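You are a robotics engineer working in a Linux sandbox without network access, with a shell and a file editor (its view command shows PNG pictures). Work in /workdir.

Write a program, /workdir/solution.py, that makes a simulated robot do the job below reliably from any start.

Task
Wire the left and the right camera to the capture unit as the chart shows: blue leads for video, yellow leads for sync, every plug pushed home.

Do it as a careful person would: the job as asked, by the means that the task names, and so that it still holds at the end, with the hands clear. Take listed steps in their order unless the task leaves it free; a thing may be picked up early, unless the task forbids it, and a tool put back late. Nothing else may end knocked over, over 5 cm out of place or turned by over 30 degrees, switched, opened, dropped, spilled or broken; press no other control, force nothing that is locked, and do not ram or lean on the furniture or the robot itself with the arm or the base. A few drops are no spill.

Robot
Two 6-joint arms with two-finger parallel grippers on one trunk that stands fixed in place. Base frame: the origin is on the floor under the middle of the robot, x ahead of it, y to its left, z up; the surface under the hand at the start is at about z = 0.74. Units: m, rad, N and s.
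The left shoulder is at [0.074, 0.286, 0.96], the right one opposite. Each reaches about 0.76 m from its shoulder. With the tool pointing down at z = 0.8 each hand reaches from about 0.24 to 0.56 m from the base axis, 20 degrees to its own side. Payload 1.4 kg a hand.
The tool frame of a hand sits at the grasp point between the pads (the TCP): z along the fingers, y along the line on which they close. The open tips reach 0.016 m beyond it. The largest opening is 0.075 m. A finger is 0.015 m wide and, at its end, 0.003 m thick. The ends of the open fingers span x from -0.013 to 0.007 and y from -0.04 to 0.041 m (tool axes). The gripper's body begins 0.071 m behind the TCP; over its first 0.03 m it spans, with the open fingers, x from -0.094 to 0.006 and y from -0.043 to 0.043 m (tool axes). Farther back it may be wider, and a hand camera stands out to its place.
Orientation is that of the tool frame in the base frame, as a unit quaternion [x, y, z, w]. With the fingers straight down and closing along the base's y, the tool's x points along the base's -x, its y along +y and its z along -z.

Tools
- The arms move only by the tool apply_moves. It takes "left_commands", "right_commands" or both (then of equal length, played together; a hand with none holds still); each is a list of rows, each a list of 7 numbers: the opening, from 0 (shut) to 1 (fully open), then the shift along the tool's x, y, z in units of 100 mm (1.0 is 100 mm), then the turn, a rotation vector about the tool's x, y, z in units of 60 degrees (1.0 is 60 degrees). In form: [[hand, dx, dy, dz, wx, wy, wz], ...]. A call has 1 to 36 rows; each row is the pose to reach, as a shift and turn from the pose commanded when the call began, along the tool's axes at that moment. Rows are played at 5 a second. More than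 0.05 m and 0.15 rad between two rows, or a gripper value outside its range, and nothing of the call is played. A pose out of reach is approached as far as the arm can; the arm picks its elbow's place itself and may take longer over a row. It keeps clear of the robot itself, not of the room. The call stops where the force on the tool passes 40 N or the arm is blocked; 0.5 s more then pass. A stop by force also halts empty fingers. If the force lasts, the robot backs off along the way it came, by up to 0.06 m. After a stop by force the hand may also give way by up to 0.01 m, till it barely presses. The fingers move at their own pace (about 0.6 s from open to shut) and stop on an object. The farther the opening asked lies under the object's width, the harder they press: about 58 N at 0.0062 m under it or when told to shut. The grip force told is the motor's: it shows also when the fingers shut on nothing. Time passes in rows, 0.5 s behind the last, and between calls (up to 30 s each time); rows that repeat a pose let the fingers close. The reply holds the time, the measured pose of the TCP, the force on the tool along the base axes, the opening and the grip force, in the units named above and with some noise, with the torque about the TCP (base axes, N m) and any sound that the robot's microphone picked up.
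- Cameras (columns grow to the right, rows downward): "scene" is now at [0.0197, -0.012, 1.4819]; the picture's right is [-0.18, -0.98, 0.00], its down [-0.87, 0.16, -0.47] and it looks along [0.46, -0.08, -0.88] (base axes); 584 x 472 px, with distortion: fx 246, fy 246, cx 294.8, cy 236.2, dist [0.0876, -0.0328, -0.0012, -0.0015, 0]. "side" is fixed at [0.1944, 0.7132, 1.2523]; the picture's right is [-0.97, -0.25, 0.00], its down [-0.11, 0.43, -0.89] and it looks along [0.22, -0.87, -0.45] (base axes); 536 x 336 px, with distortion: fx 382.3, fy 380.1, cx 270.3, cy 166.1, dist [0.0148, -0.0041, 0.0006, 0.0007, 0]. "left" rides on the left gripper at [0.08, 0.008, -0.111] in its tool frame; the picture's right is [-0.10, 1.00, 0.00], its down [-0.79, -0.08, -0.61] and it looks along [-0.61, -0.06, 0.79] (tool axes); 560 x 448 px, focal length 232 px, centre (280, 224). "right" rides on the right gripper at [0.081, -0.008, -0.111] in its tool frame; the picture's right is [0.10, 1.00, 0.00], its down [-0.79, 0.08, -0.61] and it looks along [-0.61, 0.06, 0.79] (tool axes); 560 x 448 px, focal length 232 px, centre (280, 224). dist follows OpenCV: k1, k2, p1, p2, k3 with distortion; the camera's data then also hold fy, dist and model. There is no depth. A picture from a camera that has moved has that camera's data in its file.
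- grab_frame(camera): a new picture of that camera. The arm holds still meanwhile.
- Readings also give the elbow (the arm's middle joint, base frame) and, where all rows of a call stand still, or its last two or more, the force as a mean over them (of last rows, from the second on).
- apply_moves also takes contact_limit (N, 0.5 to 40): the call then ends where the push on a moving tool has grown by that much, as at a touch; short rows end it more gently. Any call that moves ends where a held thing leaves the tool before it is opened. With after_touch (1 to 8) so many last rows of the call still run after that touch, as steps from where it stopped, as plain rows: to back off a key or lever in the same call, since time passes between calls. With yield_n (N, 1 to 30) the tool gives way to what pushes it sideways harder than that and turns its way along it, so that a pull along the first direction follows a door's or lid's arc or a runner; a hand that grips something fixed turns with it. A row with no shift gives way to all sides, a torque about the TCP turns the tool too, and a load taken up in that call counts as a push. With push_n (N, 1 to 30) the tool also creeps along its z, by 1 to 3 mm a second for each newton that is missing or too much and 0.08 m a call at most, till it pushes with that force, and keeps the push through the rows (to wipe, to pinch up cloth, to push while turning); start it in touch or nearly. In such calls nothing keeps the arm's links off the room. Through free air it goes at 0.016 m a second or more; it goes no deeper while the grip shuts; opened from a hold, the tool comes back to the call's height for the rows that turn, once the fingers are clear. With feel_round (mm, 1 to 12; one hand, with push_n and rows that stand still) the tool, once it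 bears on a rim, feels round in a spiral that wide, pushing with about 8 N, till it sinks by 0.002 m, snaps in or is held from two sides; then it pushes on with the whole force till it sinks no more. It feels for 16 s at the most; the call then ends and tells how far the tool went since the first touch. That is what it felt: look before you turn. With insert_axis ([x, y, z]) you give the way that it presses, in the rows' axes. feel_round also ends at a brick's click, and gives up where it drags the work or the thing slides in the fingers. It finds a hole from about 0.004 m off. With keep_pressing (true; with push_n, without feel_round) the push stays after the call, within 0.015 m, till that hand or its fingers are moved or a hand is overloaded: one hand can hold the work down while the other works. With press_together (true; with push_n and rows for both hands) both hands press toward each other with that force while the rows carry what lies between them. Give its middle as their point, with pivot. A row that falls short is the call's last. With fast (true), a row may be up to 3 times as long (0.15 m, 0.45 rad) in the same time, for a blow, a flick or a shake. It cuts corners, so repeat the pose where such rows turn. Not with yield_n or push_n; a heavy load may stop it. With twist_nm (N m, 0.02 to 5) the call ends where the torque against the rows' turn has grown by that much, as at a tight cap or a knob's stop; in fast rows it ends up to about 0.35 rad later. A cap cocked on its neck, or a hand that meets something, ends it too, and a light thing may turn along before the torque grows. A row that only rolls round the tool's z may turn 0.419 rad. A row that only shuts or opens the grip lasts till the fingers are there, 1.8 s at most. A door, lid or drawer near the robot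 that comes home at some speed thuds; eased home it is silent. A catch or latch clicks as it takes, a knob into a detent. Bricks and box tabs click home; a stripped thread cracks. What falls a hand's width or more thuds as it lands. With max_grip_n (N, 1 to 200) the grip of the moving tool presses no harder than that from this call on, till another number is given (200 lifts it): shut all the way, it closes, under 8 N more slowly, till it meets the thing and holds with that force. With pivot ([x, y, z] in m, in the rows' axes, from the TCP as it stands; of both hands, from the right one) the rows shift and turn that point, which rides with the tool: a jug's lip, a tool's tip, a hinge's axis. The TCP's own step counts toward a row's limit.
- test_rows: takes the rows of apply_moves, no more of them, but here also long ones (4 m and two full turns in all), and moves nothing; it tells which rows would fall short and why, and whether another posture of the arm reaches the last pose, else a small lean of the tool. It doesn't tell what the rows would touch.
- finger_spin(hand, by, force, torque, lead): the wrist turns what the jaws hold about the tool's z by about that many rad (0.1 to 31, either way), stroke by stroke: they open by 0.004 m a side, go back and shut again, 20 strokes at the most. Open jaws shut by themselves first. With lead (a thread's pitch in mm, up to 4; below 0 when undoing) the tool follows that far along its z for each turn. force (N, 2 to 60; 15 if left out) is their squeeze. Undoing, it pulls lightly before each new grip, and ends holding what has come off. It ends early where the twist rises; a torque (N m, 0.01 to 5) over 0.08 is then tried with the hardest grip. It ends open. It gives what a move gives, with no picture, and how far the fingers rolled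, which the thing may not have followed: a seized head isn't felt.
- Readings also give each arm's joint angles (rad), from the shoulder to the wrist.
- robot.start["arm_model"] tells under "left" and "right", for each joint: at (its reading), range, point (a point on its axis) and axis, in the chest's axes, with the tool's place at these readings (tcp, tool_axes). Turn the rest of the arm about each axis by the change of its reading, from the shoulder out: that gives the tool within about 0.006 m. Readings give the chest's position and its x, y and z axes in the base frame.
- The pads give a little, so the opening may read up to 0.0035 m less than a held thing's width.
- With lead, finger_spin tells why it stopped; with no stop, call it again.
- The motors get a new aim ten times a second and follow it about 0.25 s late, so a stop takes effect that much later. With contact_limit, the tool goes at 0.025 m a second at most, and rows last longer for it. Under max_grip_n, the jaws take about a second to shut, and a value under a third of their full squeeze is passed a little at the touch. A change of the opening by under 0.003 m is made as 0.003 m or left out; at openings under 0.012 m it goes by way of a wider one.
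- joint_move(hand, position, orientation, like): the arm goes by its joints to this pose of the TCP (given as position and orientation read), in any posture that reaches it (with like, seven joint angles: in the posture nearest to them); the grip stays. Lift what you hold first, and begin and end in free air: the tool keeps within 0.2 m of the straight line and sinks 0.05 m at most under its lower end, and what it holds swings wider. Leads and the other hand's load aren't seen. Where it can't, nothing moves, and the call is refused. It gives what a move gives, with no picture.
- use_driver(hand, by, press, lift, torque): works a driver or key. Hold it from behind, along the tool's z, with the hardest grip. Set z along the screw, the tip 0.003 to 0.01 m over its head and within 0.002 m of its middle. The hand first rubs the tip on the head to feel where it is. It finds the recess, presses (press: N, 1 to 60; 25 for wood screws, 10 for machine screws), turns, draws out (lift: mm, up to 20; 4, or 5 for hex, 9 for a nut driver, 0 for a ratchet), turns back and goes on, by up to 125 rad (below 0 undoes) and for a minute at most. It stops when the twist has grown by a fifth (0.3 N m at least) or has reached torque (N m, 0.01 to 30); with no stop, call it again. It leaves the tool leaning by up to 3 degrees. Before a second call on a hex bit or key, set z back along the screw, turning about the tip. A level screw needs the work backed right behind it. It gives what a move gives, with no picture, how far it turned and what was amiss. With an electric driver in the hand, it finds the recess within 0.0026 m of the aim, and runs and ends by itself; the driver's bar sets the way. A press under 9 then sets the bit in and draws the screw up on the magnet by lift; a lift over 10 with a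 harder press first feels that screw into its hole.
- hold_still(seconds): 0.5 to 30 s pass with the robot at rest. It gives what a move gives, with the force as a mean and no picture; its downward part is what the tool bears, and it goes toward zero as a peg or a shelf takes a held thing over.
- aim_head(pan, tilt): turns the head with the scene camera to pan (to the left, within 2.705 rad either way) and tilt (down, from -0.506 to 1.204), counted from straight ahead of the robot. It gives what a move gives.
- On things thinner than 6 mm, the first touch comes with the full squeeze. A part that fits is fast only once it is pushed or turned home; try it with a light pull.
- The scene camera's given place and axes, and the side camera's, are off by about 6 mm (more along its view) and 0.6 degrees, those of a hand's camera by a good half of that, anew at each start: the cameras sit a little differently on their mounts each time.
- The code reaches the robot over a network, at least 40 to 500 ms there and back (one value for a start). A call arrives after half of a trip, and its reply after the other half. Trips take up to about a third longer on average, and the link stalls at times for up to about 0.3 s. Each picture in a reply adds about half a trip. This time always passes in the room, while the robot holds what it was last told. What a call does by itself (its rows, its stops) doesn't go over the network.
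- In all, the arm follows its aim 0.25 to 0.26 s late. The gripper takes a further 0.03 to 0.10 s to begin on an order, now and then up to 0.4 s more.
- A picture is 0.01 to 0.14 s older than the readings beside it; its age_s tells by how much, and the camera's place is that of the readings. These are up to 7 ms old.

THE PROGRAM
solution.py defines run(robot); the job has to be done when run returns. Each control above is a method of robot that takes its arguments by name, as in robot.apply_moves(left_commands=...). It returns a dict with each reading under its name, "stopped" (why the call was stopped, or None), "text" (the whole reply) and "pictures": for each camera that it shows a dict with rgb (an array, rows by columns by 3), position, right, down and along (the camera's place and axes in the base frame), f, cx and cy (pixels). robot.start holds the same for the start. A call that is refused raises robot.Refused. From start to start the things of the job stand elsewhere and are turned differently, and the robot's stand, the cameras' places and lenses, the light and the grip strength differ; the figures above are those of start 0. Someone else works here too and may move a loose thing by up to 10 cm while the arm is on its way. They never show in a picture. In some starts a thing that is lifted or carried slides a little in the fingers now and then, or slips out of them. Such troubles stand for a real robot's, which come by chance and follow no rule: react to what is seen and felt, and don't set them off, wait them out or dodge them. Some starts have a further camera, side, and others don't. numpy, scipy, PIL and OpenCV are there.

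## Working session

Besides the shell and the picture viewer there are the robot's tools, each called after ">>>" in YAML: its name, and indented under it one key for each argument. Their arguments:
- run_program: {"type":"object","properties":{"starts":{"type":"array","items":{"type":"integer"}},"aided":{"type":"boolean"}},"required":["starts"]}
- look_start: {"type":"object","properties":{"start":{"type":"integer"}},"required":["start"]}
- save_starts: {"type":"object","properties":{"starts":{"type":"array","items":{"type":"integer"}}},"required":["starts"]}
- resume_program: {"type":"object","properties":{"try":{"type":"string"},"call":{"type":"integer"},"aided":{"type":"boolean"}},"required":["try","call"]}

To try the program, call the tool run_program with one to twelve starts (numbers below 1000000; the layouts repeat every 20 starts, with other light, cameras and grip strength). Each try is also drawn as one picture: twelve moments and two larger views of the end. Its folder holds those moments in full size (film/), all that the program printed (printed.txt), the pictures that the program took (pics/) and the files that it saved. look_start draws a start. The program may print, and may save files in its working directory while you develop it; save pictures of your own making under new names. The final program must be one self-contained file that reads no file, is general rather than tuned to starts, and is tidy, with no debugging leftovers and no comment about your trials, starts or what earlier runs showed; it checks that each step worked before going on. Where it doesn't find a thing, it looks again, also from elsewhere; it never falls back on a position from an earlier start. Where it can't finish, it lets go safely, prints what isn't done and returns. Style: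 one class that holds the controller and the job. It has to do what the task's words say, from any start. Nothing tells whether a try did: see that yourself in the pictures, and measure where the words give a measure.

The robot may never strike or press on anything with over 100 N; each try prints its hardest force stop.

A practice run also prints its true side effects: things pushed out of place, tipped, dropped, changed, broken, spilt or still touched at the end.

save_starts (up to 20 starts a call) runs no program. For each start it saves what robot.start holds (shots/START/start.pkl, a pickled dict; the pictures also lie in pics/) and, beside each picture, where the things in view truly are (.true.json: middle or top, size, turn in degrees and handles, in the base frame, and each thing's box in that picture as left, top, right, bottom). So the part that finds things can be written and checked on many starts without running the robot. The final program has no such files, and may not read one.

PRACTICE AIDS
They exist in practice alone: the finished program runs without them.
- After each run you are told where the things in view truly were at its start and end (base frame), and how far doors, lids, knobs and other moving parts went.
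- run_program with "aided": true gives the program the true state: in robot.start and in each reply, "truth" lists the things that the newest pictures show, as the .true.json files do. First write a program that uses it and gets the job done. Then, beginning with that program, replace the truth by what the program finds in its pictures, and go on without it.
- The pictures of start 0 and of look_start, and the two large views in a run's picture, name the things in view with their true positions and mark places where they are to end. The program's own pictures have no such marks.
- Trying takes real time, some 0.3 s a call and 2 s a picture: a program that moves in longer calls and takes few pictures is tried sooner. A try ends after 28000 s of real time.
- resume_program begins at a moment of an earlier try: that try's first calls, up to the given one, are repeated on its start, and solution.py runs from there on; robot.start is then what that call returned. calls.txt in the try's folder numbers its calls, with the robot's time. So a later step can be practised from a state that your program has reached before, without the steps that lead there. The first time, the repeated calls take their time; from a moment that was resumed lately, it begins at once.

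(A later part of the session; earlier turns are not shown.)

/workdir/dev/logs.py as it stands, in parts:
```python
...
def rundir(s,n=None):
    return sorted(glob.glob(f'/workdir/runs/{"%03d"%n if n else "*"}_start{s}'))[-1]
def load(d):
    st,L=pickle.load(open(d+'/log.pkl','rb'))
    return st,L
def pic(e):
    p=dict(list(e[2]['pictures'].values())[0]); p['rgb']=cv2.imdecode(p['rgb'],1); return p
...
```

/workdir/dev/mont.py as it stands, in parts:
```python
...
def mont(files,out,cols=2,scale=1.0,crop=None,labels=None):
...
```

```bash
cd /workdir; cat dev/x_tol.py; cat dev/hooks.py dev/logs.py dev/mont.py dev/t2.py dev/t3.py; ls runs | tail -30
```

```text
class Dev(Wiring):
    def trace(self, *a):
        if a[0] != 'settle':
            print(len(self.robot.log), *[(x * 1000).round(1) if isinstance(x, np.ndarray) else x for x in a], file=self.out)


def run(robot):
    robot = Logged(robot)
    w = Dev(robot); w.out = open('trace.txt', 'w'); rec = []
    try:
        for a in w.arms.values():
            w.measure_mount(a, robot.start['pictures'][a.hand]); w.anchor(a)
        order = sorted(HANDS, key=lambda h: SIDE[h] * w.arms[h].tool[1, 3])
        for h in order:
            w.view_from(w.arms[h], (.3, .3, .99), 0)
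        for h in order:
            a = w.arms[h]; w.find_rig(a)
            w.sight_rig(a, w.view_from(a, (.42, .2, .86), 35, -15))
            w.sight_rig(a, w.view_from(a, (.36, .25, .88), 25, 45))
            w.view_from(a, (.3, .3, .99), 0)
        for kind in (SYNC, VIDEO):
            M = w.survey()
            G = [(g, h) for g, s in plug_guesses(M.colours[kind])[:4] for h in HANDS if s > 1.25 and SIDE[h] * g[1, 0] > 0]
            G = [(g, h) for g, h in G if g[0, 3] < w.rig[0, 3] - 0.05]
            plug, h = max(G, key=lambda g: joint_margin(w.arms[g[1]], solve_joints(w.arms[g[1]], grasp_pose(g[0]))))
            a = w.arms[h]
            a.opening = 0.032 / FULL_OPENING
            w.travel(a, shifted(grasp_pose(plug), Z * 0.05))
            for up in (0.015, 0.004):
                v = w.look(a)
                f = fit_plug(v, kind, plug, [.005, .005, .0015], [2, 2, 6], [10, 6, 4, 3, 2])
                w.trace('fit', f.hits, f.share, f.step, f.pose[:3, 3]); plug = f.pose
                w.settle(a, shifted(grasp_pose(plug), Z * up), 0.0015, 2)
            w.look(a)
            w.glide(a, shifted(grasp_pose(plug), Z * -0.003), 0.01)
            w.trace('down', pose_gap(grasp_pose(plug), true_tool(a)), a.force / 1000)
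            v = w.look(a)
            plug = fit_plug(v, kind, plug, [.002, .002, .001], [2, 2, 3], [4, 3, 2]).pose
            w.set_opening(a, 0); w.set_opening(a, 0)
            held = inverse(true_tool(a)) @ plug
            held[1, 3] = 0
            held[:3, :3] = squared_up(np.column_stack([held[:3, 0] * [1, 0, 1], Y, np.cross(held[:3, 0] * [1, 0, 1], Y)]))
            w.trace('shut', a.width, untwist(held))

            def refit(v):
                v.hidden[:] = 0
                f = fit_plug(v, kind, true_tool(a) @ held, [.0015, .0005, .0015], [1, 3, 1], [4, 3, 2, 2])
                return f
            dev = 'unit' if joint_margin(a, solve_joints(a, w.rig @ frame(socket_place('unit', h, kind)) @ inverse(held))) > 0.2 and kind == SYNC else 'camera'
            sock = w.rig @ frame(socket_place(dev, h, kind))
            w.travel(a, sock @ frame(-X * 0.05) @ inverse(held))
            for d in (0.03, 0.022):
                v = w.look(a); w.sight_rig(a, v); f = refit(v); held = inverse(true_tool(a)) @ f.pose
                w.trace('held', f.hits, f.share, f.step)
                w.settle(a, sock @ frame(-X * d) @ inverse(held), 0.001, 2, held[:3, 3])
            tip = held @ frame(X * NOSE_LENGTH)
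            for dy, dz in [(0, 0), (0, 0)] + [(s * r * c, s * r * (1 - c)) for r in (1, 2, 3) for c in (0, 1) for s in (1, -1)] * 2:
                off = np.array([0, dy, dz]) / 1000
                w.glide(a, sock @ frame(off - X * 0.028) @ inverse(held), 0.01)
                w.settle(a, sock @ frame(off - X * 0.0165) @ inverse(held), 0.0001, 1, held[:3, 3])
                v = w.look(a); w.sight_rig(a, v); f = refit(v)
                g0 = untwist(inverse(sock) @ true_tool(a) @ tip); g1 = untwist(inverse(sock) @ f.pose @ frame(X * NOSE_LENGTH))
                P = sock @ frame(off - X * 0.006) @ inverse(held)
                w.follow(a, w.line(a, P, 0.002), 0.01)
                g2 = untwist(inverse(sock) @ true_tool(a) @ tip); F2 = a.force[0]
                aim = a.aim + forward(a, a.q)[1][:3].T @ (w.rig[:3, 0] * 4) / STIFFNESS if g2[0] < 0.004 else a.aim
                w.play(a, [aim] * 3, 0.01)
                g3 = untwist(inverse(sock) @ true_tool(a) @ tip)
                v = w.look(a); w.sight_rig(a, v); f = refit(v); g4 = untwist(inverse(sock) @ f.pose @ frame(X * NOSE_LENGTH))
                w.trace('try', kind, (dy, dz), g0[:3], g1[:3], '|', g2[:3], F2, '|', g3[:3], a.force[0], g4[:3], robot.log[-2][2].get('heard', ''))
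            w.glide(a, sock @ frame(- X * 0.028) @ inverse(held), 0.01)
            w.settle(a, sock @ frame(- X * 0.0165) @ inverse(held), 0.0005, 3, held[:3, 3])
            P = sock @ frame(X * 0.001) @ inverse(held)
            w.follow(a, w.line(a, P, 0.002), 0.01)
            base = a.aim.copy(); push = forward(a, a.q)[1][:3].T @ w.rig[:3, 0] / STIFFNESS
            for F in (6, 10, 14, 18, 22, 26, 30):
                w.play(a, [base + push * F] * 3 + [base] * 2, 0.025)
                w.trace('push', F, untwist(inverse(sock) @ true_tool(a) @ tip), a.force / 1000, robot.log[-1][2].get('heard', ''), robot.log[-1][2]['stopped'])
            w.play(a, [a.q, a.q], 0.015)
            v = w.look(a); w.sight_rig(a, v); f = refit(v); w.trace('seated', untwist(inverse(sock) @ f.pose), untwist(inverse(sock) @ true_tool(a) @ held))
            w.set_opening(a, 0.028); w.look(a)
            w.glide(a, shifted(true_tool(a), Z * 0.04 - X * 0.01)); w.look(a)
            a.opening = 1.0
            w.view_from(a, (.3, .3, .99), 0)
        w.survey()
    finally:
        robot.save(); w.out.close()


import pickle, time
np.set_printoptions(precision=4, suppress=True, linewidth=200)


class Logged:
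    def __init__(s, robot):
        s.r, s.start, s.Refused, s.log = robot, robot.start, robot.Refused, []

    def __getattr__(s, name):
        def call(**kw):
            try:
                reply = getattr(s.r, name)(**kw)
            except s.r.Refused as e:
                s.log.append((name, kw, {'refused': str(e)}))
                raise
            keep = dict(reply)
            if keep.get('pictures'):
                keep['pictures'] = {k: {**p, 'rgb': cv2.imencode('.png', np.asarray(p['rgb']))[1]} for k, p in keep['pictures'].items()}
            s.log.append((name, kw, keep))
            return reply
        return call

    def save(s):
        pickle.dump((dict(s.start), s.log), open('log.pkl', 'wb'))
import pickle,glob,cv2,numpy as np,copy
def rundir(s,n=None):
    return sorted(glob.glob(f'/workdir/runs/{"%03d"%n if n else "*"}_start{s}'))[-1]
def load(d):
    st,L=pickle.load(open(d+'/log.pkl','rb'))
    return st,L
def pic(e):
    p=dict(list(e[2]['pictures'].values())[0]); p['rgb']=cv2.imdecode(p['rgb'],1); return p
def survey(s): return load(rundir(s,5 if s<10 else 6))
class Refused(Exception): pass
class End(BaseException): pass
class Replay:
    Refused=Refused
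    def __init__(s,st,L,stop=None): s.start=st;s.L=L;s.i=0;s.stop=stop
    def __getattr__(s,name):
        def call(**kw):
            if s.i>=len(s.L) or s.i==s.stop: raise End()
            e=s.L[s.i]
            if e[0]!=name: print('replay diverges at',s.i,name,e[0]); raise End()
            s.i+=1; r=dict(e[2])
            if 'refused' in r: raise Refused(r['refused'])
            if r.get('pictures'): r['pictures']={k:{**p,'rgb':cv2.imdecode(p['rgb'],1)} for k,p in r['pictures'].items()}
            return r
        return call
import sys,cv2,numpy as np
def mont(files,out,cols=2,scale=1.0,crop=None,labels=None):
    ims=[]
    for i,f in enumerate(files):
        im=cv2.imread(f) if isinstance(f,str) else f
        if im is None: im=np.zeros((100,100,3),np.uint8)
        if crop: im=im[crop[1]:crop[3],crop[0]:crop[2]]
        if scale!=1: im=cv2.resize(im,None,fx=scale,fy=scale,interpolation=cv2.INTER_CUBIC)
        im=im.copy()
        lab=labels[i] if labels else (f[-30:] if isinstance(f,str) else str(i))
        cv2.putText(im,lab,(3,12),0,0.4,(0,0,255),1)
        ims.append(im)
    H=max(i.shape[0] for i in ims);W=max(i.shape[1] for i in ims)
    rows=(len(ims)+cols-1)//cols
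    M=np.zeros((rows*H,cols*W,3),np.uint8)
    for k,im in enumerate(ims):
        r,c=divmod(k,cols);M[r*H:r*H+im.shape[0],c*W:c*W+im.shape[1]]=im
    cv2.imwrite(out,M)
from t1 import *
import pickle
D={}
for s in range(20):
    w,V=prep(s,s==3)
    views=[]
    for a,v,q,sl,e in V:
        del v.channels
        v.rgb=v.rgb.astype(np.float16); views.append(v)
    T={}
    for a,v,q,sl,e in V:
        pass
    import json,glob
    things={}
    for f in glob.glob(f'shots/{s}/pics/*.true.json'):
        for t in json.load(open(f))['things']: things[tuple(t['centre'])]=t
    pickle.dump((w.rig,w.arms,views,list(things.values())),open(f'dev/cache{s}.pkl','wb'))
import sys,time,pickle; sys.path.insert(0,'/workdir/dev')
from lib import *; from mont import mont
np.set_printoptions(precision=3,suppress=True,linewidth=200)
def cache(s):
    rig,arms,views,T=pickle.load(open(f'/workdir/dev/cache{s}.pkl','rb'))
    for v in views:
        v.rgb=v.rgb.astype(np.float32); v.channels=np.ascontiguousarray(np.vstack(np.moveaxis(v.rgb @ CHANNELS.T, 2, 0)))
        for b in RIG_BOXES: 
            m=np.zeros_like(v.hidden); fill_hull(m,pixels(v,carry(rig,box_corners(b)))); v.hidden|=grown(m,2)
    return rig,arms,views,T
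def draw(M):
    im=np.dstack([M.colours[VIDEO]*255,M.colours[SYNC]*220+M.colours[VIDEO]*110,M.colours[SYNC]*255])+(1-M.seen[...,None])*70
    return np.ascontiguousarray(np.clip(im,0,255).astype(np.uint8))
def mp(p): return tuple(((p[:2]-MAP_CORNER)/MAP_STEP).round().astype(int)[::-1].tolist())
if __name__=='__main__':
  ims=[]
  for s in range(20):
    rig,arms,views,T=cache(s); t=time.time()
    M=table_map(views[:4],0.005); im=draw(M); o=[]
    for k in (VIDEO,SYNC):
        G=plug_guesses(M.colours[k]); o.append(np.array([g[1] for g in G][:7]).round(2))
        for P,sc in G[:4]: cv2.arrowedLine(im,mp(P[:3,3]-P[:3,0]*.014),mp(P[:3,3]+P[:3,0]*.03),(0,0,255),1,tipLength=.3)
    print(s,*o,'%.1f'%(time.time()-t)); ims.append(im[::-1,::-1])
  mont(ims[:12],'view/a.png',cols=3);mont(ims[12:],'view/b.png',cols=3)
002_start0
003_start0
004_start0
005_start0
005_start1
005_start2
005_start3
005_start4
005_start5
005_start6
005_start7
005_start8
005_start9
006_start10
006_start11
006_start12
006_start13
006_start14
006_start15
006_start16
006_start17
006_start18
006_start19
007_start12
007_start8
008_start12
008_start16
008_start8
```

```bash
cd /workdir; for s in 12 16; do echo == $s; ls runs/008_start$s; wc -l runs/008_start$s/trace.txt; grep -v "^settle" runs/008_start$s/trace.txt | tail -60; done
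```

```text
== 12
calls.txt
film
film.png
log.pkl
pics
printed.txt
solution.py
trace.txt
80 runs/008_start12/trace.txt
141 try 1 (0, 1) [-5.1  3.6  1.3] [-5.2  3.7  1.2] | [ 3.3 -0.9 -1.4] -4.9 | [ 6.9  1.9 -0.7] -6.9 [ 5.5  1.  -1.3] 
147 try 1 (0, -1) [-1.6 -0.1 -1.2] [-1.6 -0.1 -1.2] | [ 4.6  0.3 -1.8] -4.5 | [ 4.6  0.4 -1.7] -4.3 [ 4.   0.2 -1.7] 
153 try 1 (1, 0) [-5.2  1.8 -1.9] [-5.   1.9 -1.9] | [ 5.3 -1.2  0.5] -5.2 | [ 5.2 -1.1  0.4] -4.8 [ 5.3 -1.5  0.7] 
159 try 1 (-1, 0) [-2.2 -1.1  1.9] [-2.3 -1.2  1.9] | [ 5.  -2.4 -0.8] -3.7 | [ 5.1 -2.3 -0.7] -4.4 [ 4.7 -2.4 -1. ] 
165 try 1 (0, 2) [-2.8 -0.3  2.6] [-2.6 -0.3  2.6] | [ 5.  -0.2  0.2] -4.5 | [ 5.1 -0.2  0.3] -5.1 [ 4.8 -0.   0.3] 
171 try 1 (0, -2) [-4.4  0.3 -2.2] [-4.5  0.4 -2.2] | [ 5.5  0.1 -3.4] -4.9 | [ 5.7  0.2 -3.4] -4.5 [ 5.5  0.1 -3.3] 
177 try 1 (2, 0) [-3.4  3.  -1.1] [-3.5  2.8 -1.2] | [ 5.4  0.6 -0.5] -4.1 | [ 5.5  0.6 -0.5] -4.9 [ 5.7  0.4 -0.7] 
183 try 1 (-2, 0) [-3.2 -3.   1.5] [-3.1 -3.1  1.4] | [ 5.6 -2.1 -1.1] -4.3 | [ 5.6 -2.  -1.2] -4.9 [ 5.3 -2.1 -1.1] 
189 try 1 (0, 3) [-5.5  2.3  0.2] [-5.5  2.3  0.1] | [ 5.5 -1.9  3.5] -5.2 | [ 5.5 -1.9  3.5] -5.0 [ 5.5 -1.9  3.4] 
195 try 1 (0, -3) [-0.9 -0.3 -1.1] [-1.2 -0.4 -1.1] | [ 4.7 -0.5 -4.2] -5.1 | [ 4.9 -0.4 -4.2] -4.5 [ 5.  -0.7 -4.2] 
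201 try 1 (3, 0) [-4.3  0.9 -0.9] [-4.2  1.  -0.8] | [ 5.3  4.3 -0.2] -4.5 | [ 5.3  4.3 -0.3] -4.7 [ 5.4  3.7 -0.2] 
207 try 1 (-3, 0) [-1.5 -2.2  2.2] [-1.3 -2.2  2.3] | [ 2.3 -2.3 -2.2] -5.2 | [ 8.4  0.5 -1.6] -5.7 [ 7.  -0.2 -2.2] 
213 push 6 [  8.3  -1.1  -2.8   8.2  17.9 -10.3] [-4.   3.4  1.4]  None
214 push 10 [12.4 -1.4 -2.7 -0.1  9.8 -6.5] [-4.7  2.5  0.5]  None
215 push 14 [13.1 -1.2 -2.8  1.   8.8 -8.6] [-3.5  1.7  2. ]  None
216 push 18 [14.  -1.  -2.7  0.2  8.9 -8.9] [-4.2  4.4 -0.3]  None
217 push 22 [17.2 -2.6 -2.7 -7.6 -0.2 -8.6] [-2.   2.1  1.6] snap None
218 push 26 [17.2 -2.6 -2.6 -7.1  0.3 -8.6] [-2.9  2.2  1.3]  None
219 push 30 [ 17.2  -2.5  -2.9  -5.1   1.3 -10.1] [-2.8  2.2  1.4]  None
221 seated [ 5.7 -0.5 -2.3 -4.1 -2.5  0.5] [ 6.3 -0.5 -2.3 -3.9 -2.6 -3.3]
238 fit 68 1.0 [  0.9  -0.6  -1.8   5.9  29.3 -15. ] [ 239.4 -320.9  745.2]
241 fit 63 1.0 [-0.7  4.3  0.6 -1.  11.2 62.4] [ 243.6 -320.4  745.8]
245 down [ 2.   0.9  0.6  2.2 -7.9  7.2] [-1.3  1.5 12.3]
248 shut 0.0152 [  -14.      0.     25.      0.  -2506.7     0. ]
250 held 61 0.9242424242424242 [   1.5    0.3    1.8   -4.7 -119.9   -2.8]
253 held 63 0.9545454545454546 [  0.4   0.1  -0.1  -5.8 -12.8   7.6]
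261 try 0 (0, 0) [-3.3 -0.   0.4] [-3.3 -0.2  0.4] | [ 5.2 -0.8 -1.4] -5.0 | [ 5.2 -0.7 -1.5] -3.8 [ 5.3 -0.5 -1. ] 
267 try 0 (0, 0) [-5.  -1.4 -1.5] [-4.6 -1.4 -1.3] | [ 5.5 -0.5 -0. ] -4.4 | [ 5.4 -0.7 -0. ] -4.7 [ 5.4 -0.1  0.3] 
273 try 0 (0, 1) [-3.1 -0.9  2.2] [-2.7 -0.9  2.3] | [ 5.7  0.2 -1.1] -4.8 | [ 5.7  0.1 -1.2] -3.9 [ 5.6  0.2 -1.3] 
279 try 0 (0, -1) [-2.7 -0.8 -0.5] [-2.6 -1.  -0.3] | [ 5.9 -0.1 -1.6] -3.6 | [ 6.  -0.2 -1.5] -4.2 [ 5.8 -0.2 -1.3] 
285 try 0 (1, 0) [-3.   1.2 -0.1] [-2.6  1.2  0. ] | [ 4.6  1.5 -1.8] -4.4 | [ 4.8  1.4 -1.9] -4.1 [ 5.   1.4 -1.6] 
291 try 0 (-1, 0) [-3.7 -1.2 -0.8] [-3.4 -1.3 -0.7] | [ 5.7 -0.3 -0.6] -4.6 | [ 5.8 -0.3 -0.5] -4.1 [ 6.  -0.1 -0.3] 
297 try 0 (0, 2) [-3.3  1.4  2.1] [-2.9  1.4  2.3] | [ 4.5 -1.6  1.2] -5.2 | [ 4.6 -1.6  1.1] -4.3 [ 4.8 -1.4  1.3] 
303 try 0 (0, -2) [-2.4 -0.1 -1. ] [-2.1 -0.1 -0.8] | [ 4.3 -0.9 -2.9] -4.7 | [ 4.4 -1.  -2.9] -4.5 [ 4.6 -1.  -2.8] 
309 try 0 (2, 0) [-4.3  2.  -0. ] [-4.2  1.9  0.3] | [ 6.   0.8 -2. ] -4.4 | [ 6.   0.6 -2. ] -4.2 [ 6.1  0.9 -1.8] 
315 try 0 (-2, 0) [-2.6 -2.7 -0.9] [-2.  -2.8 -0.7] | [ 4.2 -2.7 -1.4] -5.9 | [ 4.2 -2.8 -1.3] -4.8 [ 4.9 -3.  -1.1] 
321 try 0 (0, 3) [-3.5 -0.4  3.8] [-3.1 -0.4  3.9] | [4.3 0.9 2.2] -4.3 | [4.2 0.8 2. ] -5.0 [4.5 0.9 2.3] 
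327 try 0 (0, -3) [-3.5  0.8 -2.6] [-3.1  0.8 -2.5] | [ 4.7 -0.8 -4.2] -4.7 | [ 4.5 -0.9 -4.3] -4.2 [ 4.7 -1.  -4. ] 
333 try 0 (3, 0) [-4.3  2.3 -0.7] [-3.7  2.2 -0.4] | [ 4.6  3.6 -1.3] -5.0 | [ 4.6  3.7 -1.3] -5.0 [ 4.6  3.6 -1.2] 
339 try 0 (-3, 0) [-3.7 -3.6 -0.6] [-3.5 -3.6 -0.5] | [ 4.3 -2.  -1.2] -4.2 | [ 4.3 -2.  -1.2] -4.7 [ 5.  -2.2 -1.2] 
345 try 0 (0, 1) [-3.7  1.4  1.4] [-3.4  1.4  1.7] | [5.2 0.4 0.2] -4.0 | [5.2 0.2 0.2] -4.2 [5.6 0.5 0.6] 
351 try 0 (0, -1) [-1.7 -0.4 -0.4] [-1.4 -0.5 -0.3] | [ 4.4  0.4 -2.4] -3.9 | [ 4.6  0.5 -2.3] -4.7 [ 4.7  0.6 -1.9] 
357 try 0 (1, 0) [-4.2  1.6 -0. ] [-3.8  1.6  0.1] | [ 5.1  0.3 -1.9] -4.7 | [ 5.2  0.4 -1.8] -3.8 [ 6.   0.8 -1.6] 
363 try 0 (-1, 0) [-4.9 -1.1 -1.5] [-4.5 -1.1 -1.2] | [ 4.9 -1.   0.4] -4.6 | [ 4.9 -1.1  0.3] -4.5 [ 5.  -0.7  0.4] 
369 try 0 (0, 2) [-3.4 -1.1  2.9] [-3.  -1.   3.1] | [4.9 0.3 0.5] -4.7 | [5.  0.2 0.5] -4.8 [5.3 0.3 0.6] 
375 try 0 (0, -2) [-2.4  1.2 -0.6] [-2.2  1.1 -0.2] | [ 5.9  0.5 -2.6] -3.8 | [ 5.8  0.5 -2.6] -4.0 [ 5.9  0.5 -2.1] 
381 try 0 (2, 0) [-5.1  1.9 -2. ] [-4.6  2.  -1.7] | [5.1 0.9 0.1] -4.7 | [5.2 0.9 0.1] -4.9 [5.4 1.1 0.4] 
387 try 0 (-2, 0) [-2.6 -1.7  1. ] [-2.4 -1.8  1.4] | [ 4.6 -2.8 -2.1] -4.9 | [ 4.8 -2.9 -2.1] -4.3 [ 4.8 -2.8 -2. ] 
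393 try 0 (0, 3) [-2.5 -0.7  2.7] [-2.2 -0.7  2.7] | [ 4.4 -0.5  2.4] -4.7 | [ 4.4 -0.4  2.4] -4.6 [ 4.6 -0.4  2.6] 
399 try 0 (0, -3) [-1.9  0.3 -1.3] [-1.6  0.3 -1. ] | [ 3.8 -0.5 -5. ] -4.1 | [ 6.4 -0.8 -4. ] -7.5 [ 5.7 -0.1 -4.4] 
405 try 0 (3, 0) [-4.5  1.4 -1.3] [-4.2  1.3 -1.1] | [ 4.4  2.4 -1.3] -5.0 | [ 4.4  2.6 -1.3] -4.2 [ 4.5  2.6 -0.7] 
411 try 0 (-3, 0) [-2.1 -3.9  0.7] [-1.7 -4.   0.8] | [ 4.6 -3.2 -1.4] -4.4 | [ 4.6 -3.2 -1.4] -4.3 [ 4.6 -3.3 -1.1] 
417 push 6 [ 8.5  0.3 -2.4 -0.2 22.5  4.5] [-4.9  0.6  2.8]  None
418 push 10 [11.6  0.5 -2.1  0.2 16.7  5.2] [-3.6  0.6  0.9]  None
419 push 14 [12.3  0.6 -2.2  1.7 15.1  5.9] [-4.   0.   3.6]  None
420 push 18 [13.2  0.6 -2.1  4.6 13.4  6.7] [-4.9  0.2  3.4]  None
421 push 22 [17.2  0.6 -2.   8.   0.3  6.5] [-3.5  0.   1.8] snap None
423 push 26 [17.6  0.1 -1.8  8.1 -0.2  5.4] [-1.2 -0.6 -0.2]  None
425 push 30 [17.3  0.1 -2.2  8.   0.1  5.4] [ 1.   0.7 -1.5]  None
427 seated [ 4.7  0.6 -2.3  9.6 -7.3  9.2] [ 4.3  0.5 -2.  10.6  0.5  6.3]
== 16
calls.txt
film
film.png
log.pkl
pics
printed.txt
solution.py
trace.txt
80 runs/008_start16/trace.txt
139 try 1 (0, 1) [-2.   1.1  1.4] [-2.4  1.3  1.4] | [ 4.9  0.5 -1.2] -6.0 | [ 4.9  0.4 -1.4] -5.9 [ 4.2  0.1 -1.4] 
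145 try 1 (0, -1) [-2.9  1.2 -1.2] [-3.6  1.1 -1.2] | [ 4.7 -0.1 -1.9] -5.0 | [ 4.8 -0.1 -2.1] -5.6 [ 4.3  0.2 -1.7] 
151 try 1 (1, 0) [-5.1 -1.  -1. ] [-5.3 -0.9 -0.8] | [ 5.1  0.3 -1.9] -6.0 | [ 5.2  0.3 -1.8] -5.4 [ 4.4  0.4 -1.6] 
157 try 1 (-1, 0) [-1.6  0.3  1.3] [-2.1  0.4  1.4] | [ 4.7 -0.4 -1.7] -5.0 | [ 4.8 -0.4 -1.8] -4.2 [ 4.1 -0.  -1.6] 
163 try 1 (0, 2) [-5.1 -1.3  0.1] [-5.5 -1.2  0.2] | [ 3.3 -0.1 -0.2] -5.7 | [ 5.2 -0.9  0.2] -6.4 [ 3.4 -0.1 -0.5] 
169 try 1 (0, -2) [-1.7 -1.1 -0.9] [-2.1 -1.1 -0.9] | [ 5.   0.1 -2.1] -5.6 | [ 5.2  0.1 -2. ] -5.9 [ 4.4  0.2 -1.6] 
175 try 1 (2, 0) [-2.8  2.9  1.6] [-3.3  3.   1.6] | [ 4.   0.7 -2.7] -5.8 | [ 5.7 -0.  -1.8] -8.6 [ 3.8  0.6 -2.4] 
181 try 1 (-2, 0) [-1.7 -3.5 -1.8] [-2.1 -3.3 -1.8] | [ 3.4 -1.5 -0.9] -4.4 | [ 5.8 -1.  -0.4] -8.2 [ 4.   0.3 -1.2] 
187 try 1 (0, 3) [-2.6  0.3  5.4] [-3.   0.5  5.5] | [ 3.3 -1.1 -0.1] -4.6 | [ 4.7 -1.4  0.2] -5.9 [ 3.2 -0.2 -0.3] 
193 try 1 (0, -3) [-1.8 -1.9 -2.5] [-2.  -1.9 -2.4] | [ 3.2 -1.  -6.3] -4.4 | [ 4.2 -1.9 -6. ] -8.8 [ 2.2 -0.6 -6.2] 
199 try 1 (3, 0) [-4.2  0.8  0.6] [-4.5  0.9  0.5] | [ 3.3  3.2 -4.9] -6.3 | [ 4.2  2.3 -4.1] -9.1 [ 2.3  3.2 -4.5] 
205 try 1 (-3, 0) [-1.7 -3.6 -1.6] [-2.  -3.4 -1.5] | [ 3.  -2.8 -1.5] -5.5 | [ 4.1 -3.2 -0.8] -9.2 [ 2.4 -2.6 -1.4] 
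211 push 6 [ 5.9  0.5 -2.5 -2.  31.1 12.8] [-5.7 -1.7  2.7]  None
212 push 10 [10.2  0.4 -2.4  1.7 20.5 11.4] [-5.1 -1.1  1. ]  None
213 push 14 [10.8  0.6 -2.4  2.2 20.3 12.9] [-6.1 -1.3  0.6]  None
214 push 18 [11.6  0.4 -2.4  3.5 18.2 12.3] [-4.1 -0.8  2.9]  None
215 push 22 [15.6  1.1 -2.2  8.8  4.9 10.8] [-4.4 -1.   2.3] snap None
216 push 26 [15.7  0.8 -2.   8.7  5.4 10.3] [-1.9  0.   1.9]  None
218 push 30 [16.1  0.1 -2.1 10.1  4.5  9.1] [1.6 1.3 0.1]  None
220 seated [ 3.1  0.3 -1.4 11.4  4.4 13.9] [ 3.8  0.3 -1.7 11.   2.9  9.1]
236 fit 55 0.7857142857142857 [ 1.5  5.3 -3.1 10.7 44.9 56.9] [394.3 300.  743.9]
239 fit 46 0.71875 [  2.8  -1.1   0.4   8.7 -30.8 -16.8] [395.6 302.7 744.1]
242 down [-0.4  1.3  0.6  6.9  1.3 -1.6] [-1.2 -1.5  6.7]
245 shut 0.0151 [  -10.6     0.     22.1    -0.  -2555.8     0. ]
247 held 45 0.703125 [ 0.6 -0.1  0.6 -3.3 19.7  2.2]
250 held 43 0.6615384615384615 [-0.2 -0.2 -0.3 -2.6  8.9 -6.1]
258 try 0 (0, 0) [-1.6 -1.6  1.8] [-2.4 -1.7  1. ] | [ 5.4 -1.1 -0.6] -6.0 | [ 5.5 -1.1 -0.8] -5.3 [ 4.8 -1.1 -1.3] 
264 try 0 (0, 0) [-4.1 -0.7 -1.8] [-4.4 -0.6 -2.9] | [ 5.5  0.4 -0.7] -4.4 | [ 5.6  0.5 -0.8] -3.7 [ 3.9  0.1 -1. ] 
270 try 0 (0, 1) [-2.2  1.5  1.8] [-2.8  1.4  1.2] | [ 4.7  0.7 -0.6] -4.5 | [ 4.7  0.7 -0.5] -5.0 [ 3.6  0.3 -1.2] 
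276 try 0 (0, -1) [-3.9  0.6 -2.2] [-3.8  0.6 -3.2] | [ 5.3  0.3 -0.6] -4.1 | [ 5.4  0.2 -0.6] -5.2 [ 4.2 -0.1 -1.4] 
282 try 0 (1, 0) [-4.7  1.5 -0.6] [-4.6  1.4 -1.4] | [ 5.5  0.2 -0.6] -6.1 | [ 5.5  0.2 -0.6] -5.9 [ 4.6  0.2 -1.1] 
288 try 0 (-1, 0) [-1.8 -0.5  0.3] [-1.8 -0.4 -0.3] | [ 5.2 -1.  -0.7] -4.6 | [ 5.3 -1.  -0.6] -5.9 [ 5.2 -1.1 -1.9] 
294 try 0 (0, 2) [-3.1 -0.8  4.7] [-4.3 -1.   4.9] | [ 5.4  0.8 -0.2] -5.5 | [ 5.3  0.8 -0.3] -4.7 [ 4.8  0.2 -0.9] 
300 try 0 (0, -2) [-4.1  3.1 -3.6] [-3.8  3.1 -4.9] | [ 5.4 -0.5 -2.5] -5.7 | [ 5.4 -0.6 -2.5] -5.2 [ 5.4 -0.9 -2.8] 
306 try 0 (2, 0) [-2.8  0.1  2. ] [-3.6 -0.2  1.6] | [ 4.5  1.1 -3. ] -5.2 | [ 4.7  1.  -3.1] -4.0 [ 4.2  0.8 -4. ] 
312 try 0 (-2, 0) [-4.4 -0.6 -2.9] [-4.6 -0.5 -3.9] | [ 3.9 -2.7 -1.6] -5.3 | [ 5.1 -2.1 -1. ] -9.3 [ 3.  -2.5 -1.9] 
318 try 0 (0, 3) [-0.7 -0.   5.4] [-2.1 -0.1  5.8] | [ 5.  -1.   1.1] -6.1 | [ 5.  -0.8  1.2] -5.1 [ 4.1 -0.8  1.5] 
324 try 0 (0, -3) [-4.7  1.  -4.1] [-4.2  1.2 -5. ] | [ 4.5 -1.3 -3.4] -6.2 | [ 4.6 -1.3 -3.4] -5.7 [ 3.6 -1.1 -4.1] 
330 try 0 (3, 0) [-1.4  3.4  0.8] [-1.4  3.6  0.6] | [ 3.9  2.1 -2.3] -5.8 | [ 5.1  2.2 -1.4] -7.6 [ 3.2  1.7 -2.9] 
336 try 0 (-3, 0) [-4.8 -4.4 -0.4] [-5.8 -4.3 -0.5] | [ 3.7 -3.8 -2.2] -4.8 | [ 4.8 -3.5 -1.6] -7.5 [ 3.  -4.  -2.6] 
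342 try 0 (0, 1) [-0.  -0.4  3.8] [-1.  -0.4  3.3] | [ 5.2 -0.7 -0.7] -5.4 | [ 5.2 -0.7 -0.7] -6.2 [ 4.5 -1.1 -1.4] 
348 try 0 (0, -1) [-3.2  0.9 -1.8] [-3.9  0.9 -2.5] | [ 3.8 -1.  -1.8] -4.1 | [ 7.4 -0.5  0.1] -8.1 [ 6.  -0.3 -1.4] 
354 try 0 (1, 0) [-4.3  1.8  1.2] [-5.   1.8  1.2] | [ 5.2 -0.2 -0.8] -5.8 | [ 5.1 -0.2 -0.8] -5.2 [ 4.6 -0.1 -1.5] 
360 try 0 (-1, 0) [-4.3 -1.8 -2.3] [-4.2 -1.7 -2.9] | [ 5.2 -0.8 -0.6] -4.5 | [ 5.4 -0.8 -0.6] -5.1 [ 4.  -0.9 -1.1] 
366 try 0 (0, 2) [-2.6 -0.   1.9] [-3.4 -0.3  0.9] | [ 4.5 -0.   2.1] -4.8 | [4.5 0.1 2.1] -5.7 [ 3.  -0.1  1.4] 
372 try 0 (0, -2) [-4.7  0.8 -1.9] [-5.5  0.6 -2.6] | [ 5.3  0.1 -2.2] -6.9 | [ 5.3  0.2 -2.2] -6.0 [ 5.3  0.3 -2.7] 
378 try 0 (2, 0) [-1.2  1.6  1. ] [-1.4  1.8  0.5] | [ 3.7  2.4 -2.1] -4.9 | [ 4.7  2.1 -1.4] -8.2 [ 3.5  2.1 -3. ] 
384 try 0 (-2, 0) [-3.2 -2.3  1. ] [-3.  -2.3 -0.4] | [ 4.2 -1.5 -2.5] -4.2 | [ 4.2 -1.6 -2.4] -6.0 [ 3.8 -1.8 -3.2] 
390 try 0 (0, 3) [-5.   1.2  1.1] [-4.8  1.3  1.2] | [ 4.9 -0.4  1.7] -5.6 | [ 5.  -0.4  1.6] -4.7 [ 4.  -0.6  1. ] 
396 try 0 (0, -3) [-3.  -0.9 -2.5] [-3.1 -1.  -3.2] | [ 4.2 -0.1 -3.4] -6.3 | [ 4.4 -0.2 -3.4] -6.2 [ 3.3 -0.4 -4.2] 
402 try 0 (3, 0) [-2.8  3.6 -0.5] [-2.9  3.7 -1.9] | [ 3.8  3.2 -1.4] -6.8 | [ 4.9  3.4 -0.6] -9.6 [ 3.6  3.1 -1.5] 
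408 try 0 (-3, 0) [-3.9 -1.7  0.5] [-5.  -1.7 -0.6] | [ 3.6 -3.5 -1.6] -5.8 | [ 5.  -3.4 -1. ] -9.6 [ 3.9 -3.3 -2.5] 
414 push 6 [ 7.2  0.4 -1.4  5.8 28.8 -3.9] [-6.9 -0.6  3.4]  None
415 push 10 [10.1  0.5 -1.2 -2.4 20.1 -3.5] [-5.9  0.5  2.4]  None
416 push 14 [11.   0.9 -1.5 -1.3 19.4 -5.3] [-6.6 -0.3  4. ]  None
417 push 18 [11.5  0.7 -1.4 -2.4 18.3 -5.7] [-4.9  0.   3.4]  None
418 push 22 [15.6  0.4 -1.6 -5.7  4.5 -4.6] [-3.8  0.9  1.1] snap None
420 push 26 [15.5  0.5 -1.9 -7.1  4.6 -4.8] [-2.  -0.2  1.3]  None
422 push 30 [15.3  0.8 -2.2 -8.5  3.  -4.9] [ 1.  -1.2 -0.8]  None
424 seated [ 2.   0.  -0.5 -4.8 23.  -9. ] [  3.6  -0.2  -0.5 -12.6  -1.5  -4.1]
```

```bash
cd /workdir; grep -v "^settle" runs/008_start8/trace.txt | grep -v " try " ; cat runs/008_start8/printed.txt | tail -5; ls runs/008_start8/pics | wc -l; ls runs/008_start8/pics | tail -20; cat shots/8/pics/000_scene.true.json | head -c 3000
```

```text
33 fit 57 0.9827586206896551 [ 0.5  2.5 -3.7  3.3 20.6 32. ] [475.5 330.5 743.3]
36 fit 52 1.0 [ 1.7  1.1  1.   2.6 -1.5 -0.7] [474.4 332.2 744.4]
39 down [ 0.2  0.  -1.1  1.   1.4 -3.2] [-0.7 -0.5  5.9]
42 shut 0.0124 [  -14.1     0.     23.8     0.  -2526.3     0. ]
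44 held 39 0.7647058823529411 [  0.6  -0.1  -0.    1.3 -14.4   0.7]
47 held 39 0.7647058823529411 [ 0.6 -0.1 -0.1  1.  -7.1 -1.6]
211 push 6 [ 7.2 -0.2 -2.  10.4 20.8 -6.9] [-5.6  2.9  2.7]  None
212 push 10 [10.  -1.6 -2.1  8.9 22.1 -8.6] [-7.2  4.8  2.5]  None
213 push 14 [11.3 -0.7 -2.   8.1 19.7 -7.5] [-3.   0.4  3.6]  None
214 push 18 [12.2 -0.5 -2.   6.4 17.  -7.6] [-2.3  1.2  4.4]  None
215 push 22 [15.8 -1.2 -2.  -0.   6.  -7.1] [-3.5  1.7  2.9] snap None
216 push 26 [16.  -0.2 -2.4  0.4  6.5 -5.4] [-1.  -0.5  3.2]  None
218 push 30 [16.6  0.7 -3.  -0.4  5.5 -3.6] [-1.9  0.7  0.7]  None
220 seated [ 4.5 -0.4 -1.4 -2.  -4.6 -9. ] [ 4.4 -0.2 -1.5 -2.4  1.8 -3.4]
237 fit 64 0.9696969696969697 [  2.1   1.2  -0.1 -13.4  12.4  71.1] [288.5 422.1 746.9]
240 fit 61 0.9384615384615385 [-0.1  0.8  0.7  8.8 10.5 15.4] [287.6 422.1 747.6]
243 down [-1.   1.1  2.8 24.1  3.3 -5.8] [-6.6 -1.7 13.8]
246 shut 0.0152 [  -13.8     0.     23.9     0.  -2495.2     0. ]
248 held 57 0.9193548387096774 [  2.2  -0.4  -0.1  -1.  -24.  -12.4]
251 held 55 0.8870967741935484 [ 0.6 -0.1 -0.2 -2.2 -7.8 -2.9]
415 push 6 [11.2 -0.4 -0.4 -4.4 15.  -3.8] [-3.7 -0.7  3.3]  None
416 push 10 [11.2 -0.6 -0.7 -5.5 15.2 -4.5] [-4.8  0.2  3.8]  None
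417 push 14 [12.2 -0.3 -0.5 -6.1 12.6 -5.6] [-6.1 -0.3  2.4]  None
418 push 18 [12.4 -0.2 -0.6 -7.1 13.5 -5.5] [-6.3 -1.4  3.7]  None
419 push 22 [12.9 -0.4 -0.5 -6.7 11.1 -9.2] [-5.2 -0.8  4.4]  None
421 push 26 [13.1 -0.5 -0.4 -6.8 10.6 -9.4] [ 0.2 -0.3  0.8]  None
423 push 30 [13.5 -0.5 -0.5 -6.8  6.5 -9.4] [ 0.7 -0.3 -0.6]  None
425 seated [ 0.7 -0.2 -1.2  4.3 30.5 -2.6] [  0.5  -0.5  -0.4  -7.9   7.  -10.3]
300
453_left.json
453_left.png
456_left.json
456_left.png
473_left.json
473_left.png
475_left.json
475_left.png
477_left.json
477_left.png
479_left.json
479_left.png
481_left.json
481_left.png
483_left.json
483_left.png
485_right.json
485_right.png
487_right.json
487_right.png
{"time_s": 0.0, "things": [{"name": "video lead", "centre": [0.29, 0.163, 0.743], "corners": [[0.277, -0.062, 0.747], [0.303, 0.388, 0.747], [0.303, 0.388, 0.747], [0.277, -0.062, 0.747]], "top_z": 0.747, "box": [268, 264, 391, 398]}, {"name": "video plug", "centre": [0.304, 0.411, 0.747], "size": [0.016, 0.014, 0.051], "yaw": -3.0, "tilt": 90, "foot_top_z": [0.74, 0.754], "box": [242, 395, 271, 427]}, {"name": "video plug", "centre": [0.276, -0.085, 0.747], "size": [0.016, 0.014, 0.051], "yaw": 177.0, "tilt": 90, "foot_top_z": [0.74, 0.754], "box": [387, 254, 401, 267]}, {"name": "sync lead", "centre": [0.333, 0.014, 0.743], "corners": [[0.315, -0.223, 0.747], [0.35, 0.25, 0.747], [0.35, 0.25, 0.747], [0.315, -0.223, 0.747]], "top_z": 0.747, "box": [285, 235, 394, 334]}, {"name": "sync plug", "centre": [0.351, 0.274, 0.747], "size": [0.014, 0.014, 0.052], "yaw": -4.0, "tilt": 90, "foot_top_z": [0.74, 0.754], "box": [266, 331, 287, 350]}, {"name": "sync plug", "centre": [0.313, -0.247, 0.747], "size": [0.014, 0.014, 0.052], "yaw": 176.0, "tilt": 90, "foot_top_z": [0.74, 0.754], "box": [391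, 227, 402, 237]}, {"name": "video lead", "centre": [0.386, -0.068, 0.743], "corners": [[0.393, -0.293, 0.747], [0.393, -0.293, 0.747], [0.377, 0.157, 0.747], [0.377, 0.157, 0.747]], "top_z": 0.747, "box": [296, 220, 370, 302]}, {"name": "video plug", "centre": [0.376, 0.18, 0.747], "size": [0.016, 0.014, 0.051], "yaw": 2.0, "tilt": 90, "foot_top_z": [0.74, 0.754], "box": [280, 300, 297, 318]}, {"name": "video plug", "centre": [0.394, -0.317, 0.747], "size": [0.016, 0.014, 0.051], "yaw": -178.0, "tilt": 90, "foot_top_z": [0.74, 0.754], "box": [366, 213, 376, 223]}, {"name": "sync lead", "centre": [0.488, 0.053, 0.743], "corners": [[0.484, -0.183, 0.747], [0.492, 0.29, 0.747], [0.492, 0.29, 0.747], [0.484, -0.183, 0.747]], "top_z": 0.747, "box": [189, 228, 317, 324]}, {"name": "sync plug", "centre": [0.492, 0.314, 0.747], "size": [0.014, 0.014, 0.052], "yaw": -1.0, "tilt": 90, "foot_top_z": [0.74, 0.754], "box": [165, 322, 191, 341]}, {"name": "sync plug", "centre": [0.483, -0.207, 0.747], "size": [0.014, 0.014, 0.052], "yaw": 179.0, "tilt": 90, "foot_top_z": [0.74, 0.754], "box": [315, 221, 325, 231]}]}
```

```bash
cd /workdir; cat > dev/v1.py <<'E'
import sys; sys.path.insert(0,'/workdir/dev')
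from logs import *; from mont import mont
ims=[];lab=[]
for s,idx in ((8,(219,424)),(12,(220,426)),(16,(219,423))):
    st,L=load(rundir(s,8))
    for i in idx:
        ks=[k for k in range(i-1,i+8) if L[k][0]=='grab_frame'][:3]
        for k in ks[:2]:
            im=pic(L[k])['rgb'][:,:,::-1]
            ims.append(cv2.resize(im[130:290,200:360],None,fx=2.4,fy=2.4,interpolation=cv2.INTER_CUBIC)); lab.append(f'{s} {k}')
mont(ims,'view/a.png',cols=4,labels=lab)
E
python dev/v1.py
```

```text
(no output)
```

View /workdir/view/a.png

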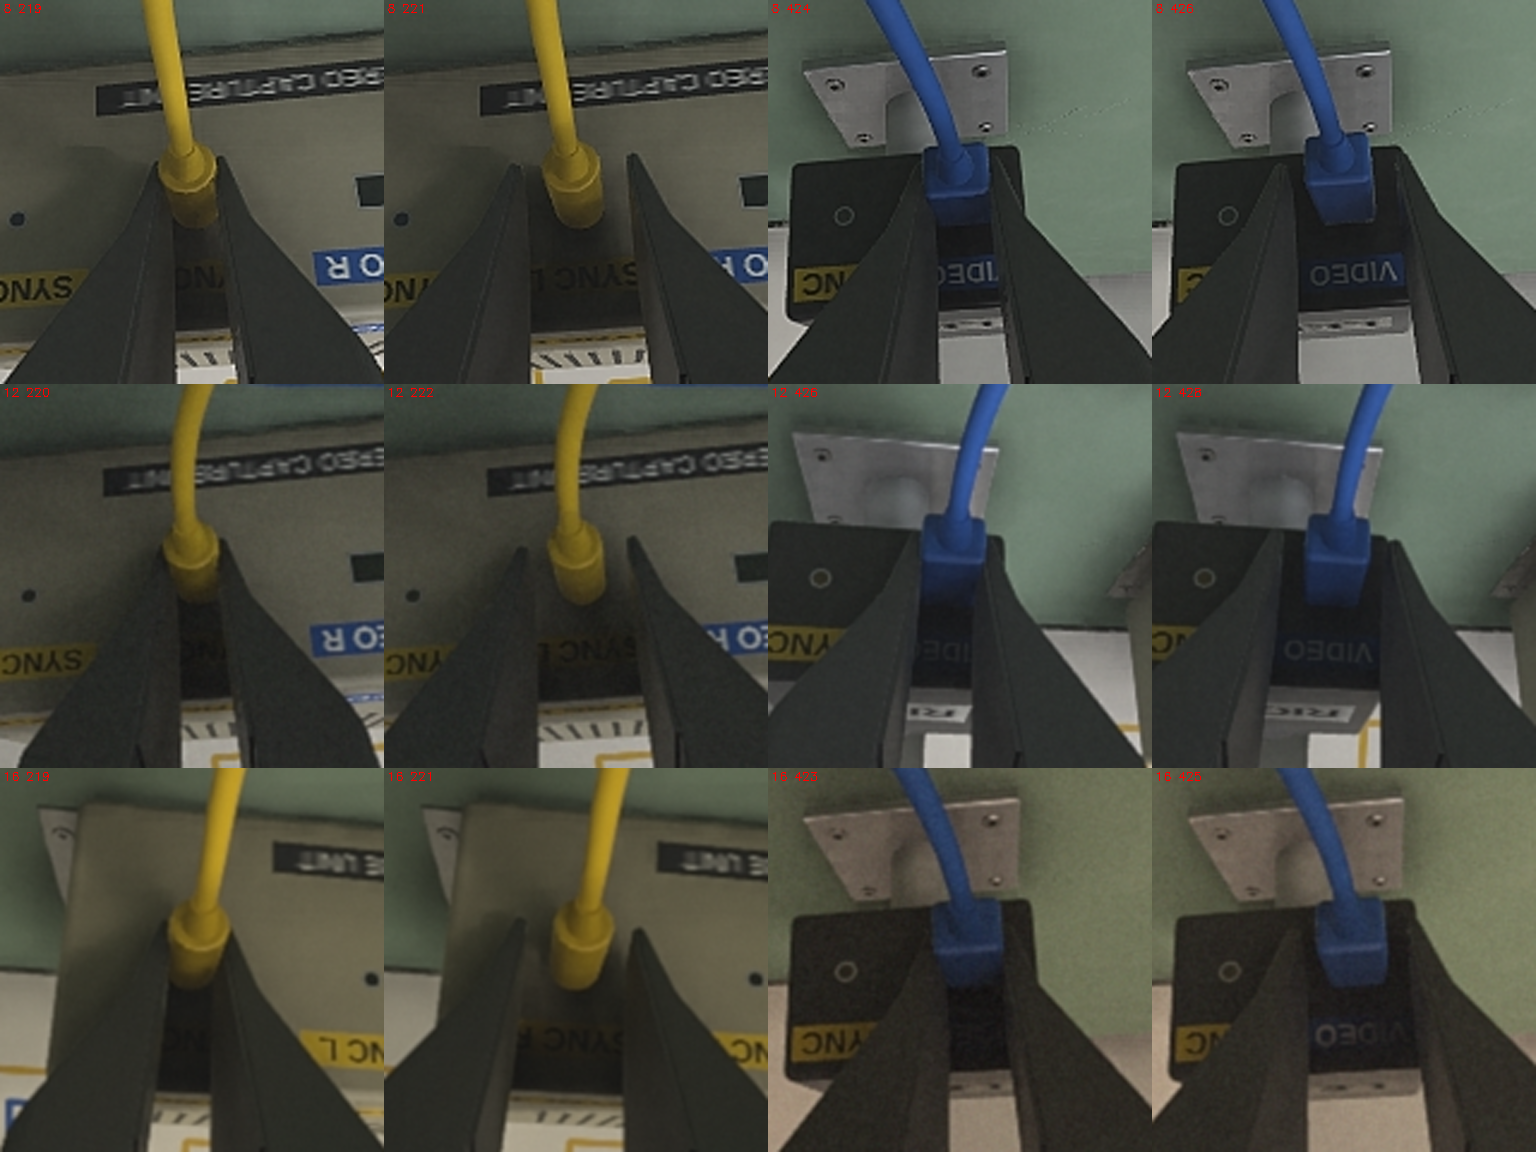

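```bash
cd /workdir; cat > dev/v2.py <<'E'
import sys; sys.path.insert(0,'/workdir/dev')
from logs import *
np.set_printoptions(precision=3,suppress=True,linewidth=200)
st,L=load(rundir(8,8))
for k in list(range(214,219))+list(range(417,424)):
    n,kw,r=L[k]
    h='left'
    rows=np.array(kw.get('left_commands',kw.get('right_commands',[[0]*7])))
    print(k,n,r.get('time'),len(rows),'maxshift',np.linalg.norm(rows[:,1:4],axis=1).max().round(3)*100,'maxturn',(np.linalg.norm(rows[:,4:],axis=1).max()*1.047).round(3),r.get('stopped'),r.get('heard'),r['left_contact_force'],r['left_position'])
print(L[419][2]['text'])
print(L[421][2]['text'])
E
python dev/v2.py; grep -i "force stop" -r runs/008_start8/*.txt | head
```

```text
214 apply_moves 332.6 17 maxshift 160.0 maxturn 0.568 None snap [-3.5, 1.7, 2.9] [0.5164, 0.0195, 0.8004]
215 apply_moves 337.1 19 maxshift 188.9 maxturn 0.672 None None [-1.0, -0.5, 3.2] [0.5167, 0.0204, 0.8005]
216 apply_moves 340.2 23 maxshift 217.60000000000002 maxturn 0.776 stopped in row 13 (left hand): the arm was blocked; the commanded pose is now the measured one None [-1.9, 1.3, 0.7] [0.5187, 0.0207, 0.8015]
217 joint_move 341.1 1 maxshift 0.0 maxturn 0.0 None None [-1.9, 0.7, 0.7] [0.5169, 0.0204, 0.8007]
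218 apply_moves 342.2 2 maxshift 1.9 maxturn 0.007 None None [-0.5, -0.9, -1.1] [0.5165, 0.02, 0.8007]
417 apply_moves 640.2 17 maxshift 154.6 maxturn 0.531 None None [-6.3, -1.4, 3.7] [0.5085, 0.2981, 0.8043]
418 apply_moves 644.7 19 maxshift 189.0 maxturn 0.649 None None [-5.2, -0.8, 4.4] [0.509, 0.298, 0.8042]
419 apply_moves 647.7 23 maxshift 223.1 maxturn 0.767 stopped in row 12 (left hand): the arm was blocked; the commanded pose is now the measured one None [-0.7, -1.2, 2.1] [0.5101, 0.298, 0.8052]
420 joint_move 648.6 1 maxshift 0.0 maxturn 0.0 None None [0.2, -0.3, 0.8] [0.5092, 0.2973, 0.8045]
421 apply_moves 651.5 25 maxshift 252.5 maxturn 0.875 stopped in row 12 (left hand): the arm was blocked; the commanded pose is now the measured one None [0.6, -1.4, -0.6] [0.5111, 0.298, 0.8052]
422 joint_move 652.3 1 maxshift 0.0 maxturn 0.0 None None [0.7, -0.3, -0.6] [0.5096, 0.2972, 0.8041]
423 apply_moves 653.4 2 maxshift 1.9 maxturn 0.006 None None [0.5, 0.2, -0.3] [0.5095, 0.297, 0.8041]
time: 647.7
left_position: [0.5101, 0.298, 0.8052]
left_orientation: [-0.005, 0.961, -0.002, 0.276]
left_contact_force: [-0.7, -1.2, 2.1]
left_torque: [0.11, -0.09, 0.0]
left_grip_width: 0.0152
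left_grasp_force: 49.8
left_joint angles: [0.003, 0.553, 0.0, 1.904, 0.124, 1.569, 0.012]
left_elbow: [0.219, 0.2999, 1.184]
right_position: [0.2855, -0.2368, 0.9858]
right_orientation: [0.0, 1.0, -0.002, 0.003]
right_contact_force: [-0.2, -1.2, -0.3]
right_torque: [-0.04, -0.02, -0.04]
right_grip_width: 0.075
right_grasp_force: 0.1
right_joint angles: [0.234, 0.012, 0.0, 1.789, 1.335, 1.576, 0.234]
right_elbow: [0.0831, -0.2951, 1.2239]
left joints allow a turn about the tool's z of: [2.094, -2.094]
chest position: [-0.0001, -0.0, 0.9603]
chest axes: [[1.0, -0.0001, 0.0001], [0.0001, 1.0, 0.0001], [-0.0001, -0.0001, 1.0]]
stops so far: 2
stopped in row 12 (left hand): the arm was blocked; the commanded pose is now the measured one
time: 651.5
left_position: [0.5111, 0.298, 0.8052]
left_orientation: [-0.005, 0.961, -0.002, 0.278]
left_contact_force: [0.6, -1.4, -0.6]
left_torque: [0.1, -0.04, 0.01]
left_grip_width: 0.0152
left_grasp_force: 49.8
left_joint angles: [0.003, 0.553, 0.0, 1.908, 0.117, 1.573, 0.012]
left_elbow: [0.219, 0.2988, 1.1849]
right_position: [0.2856, -0.2369, 0.9858]
right_orientation: [0.0, 1.0, -0.003, 0.003]
right_contact_force: [0.0, -0.9, -0.1]
right_torque: [-0.05, 0.05, 0.0]
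right_grip_width: 0.075
right_grasp_force: 0.0
right_joint angles: [0.234, 0.012, 0.0, 1.789, 1.335, 1.576, 0.234]
right_elbow: [0.0831, -0.2951, 1.2239]
left joints allow a turn about the tool's z of: [2.094, -2.094]
chest position: [0.0, -0.0, 0.9603]
chest axes: [[1.0, -0.0002, 0.0], [0.0002, 1.0, 0.0001], [0.0, -0.0001, 1.0]]
stops so far: 3
stopped in row 12 (left hand): the arm was blocked; the commanded pose is now the measured one
```

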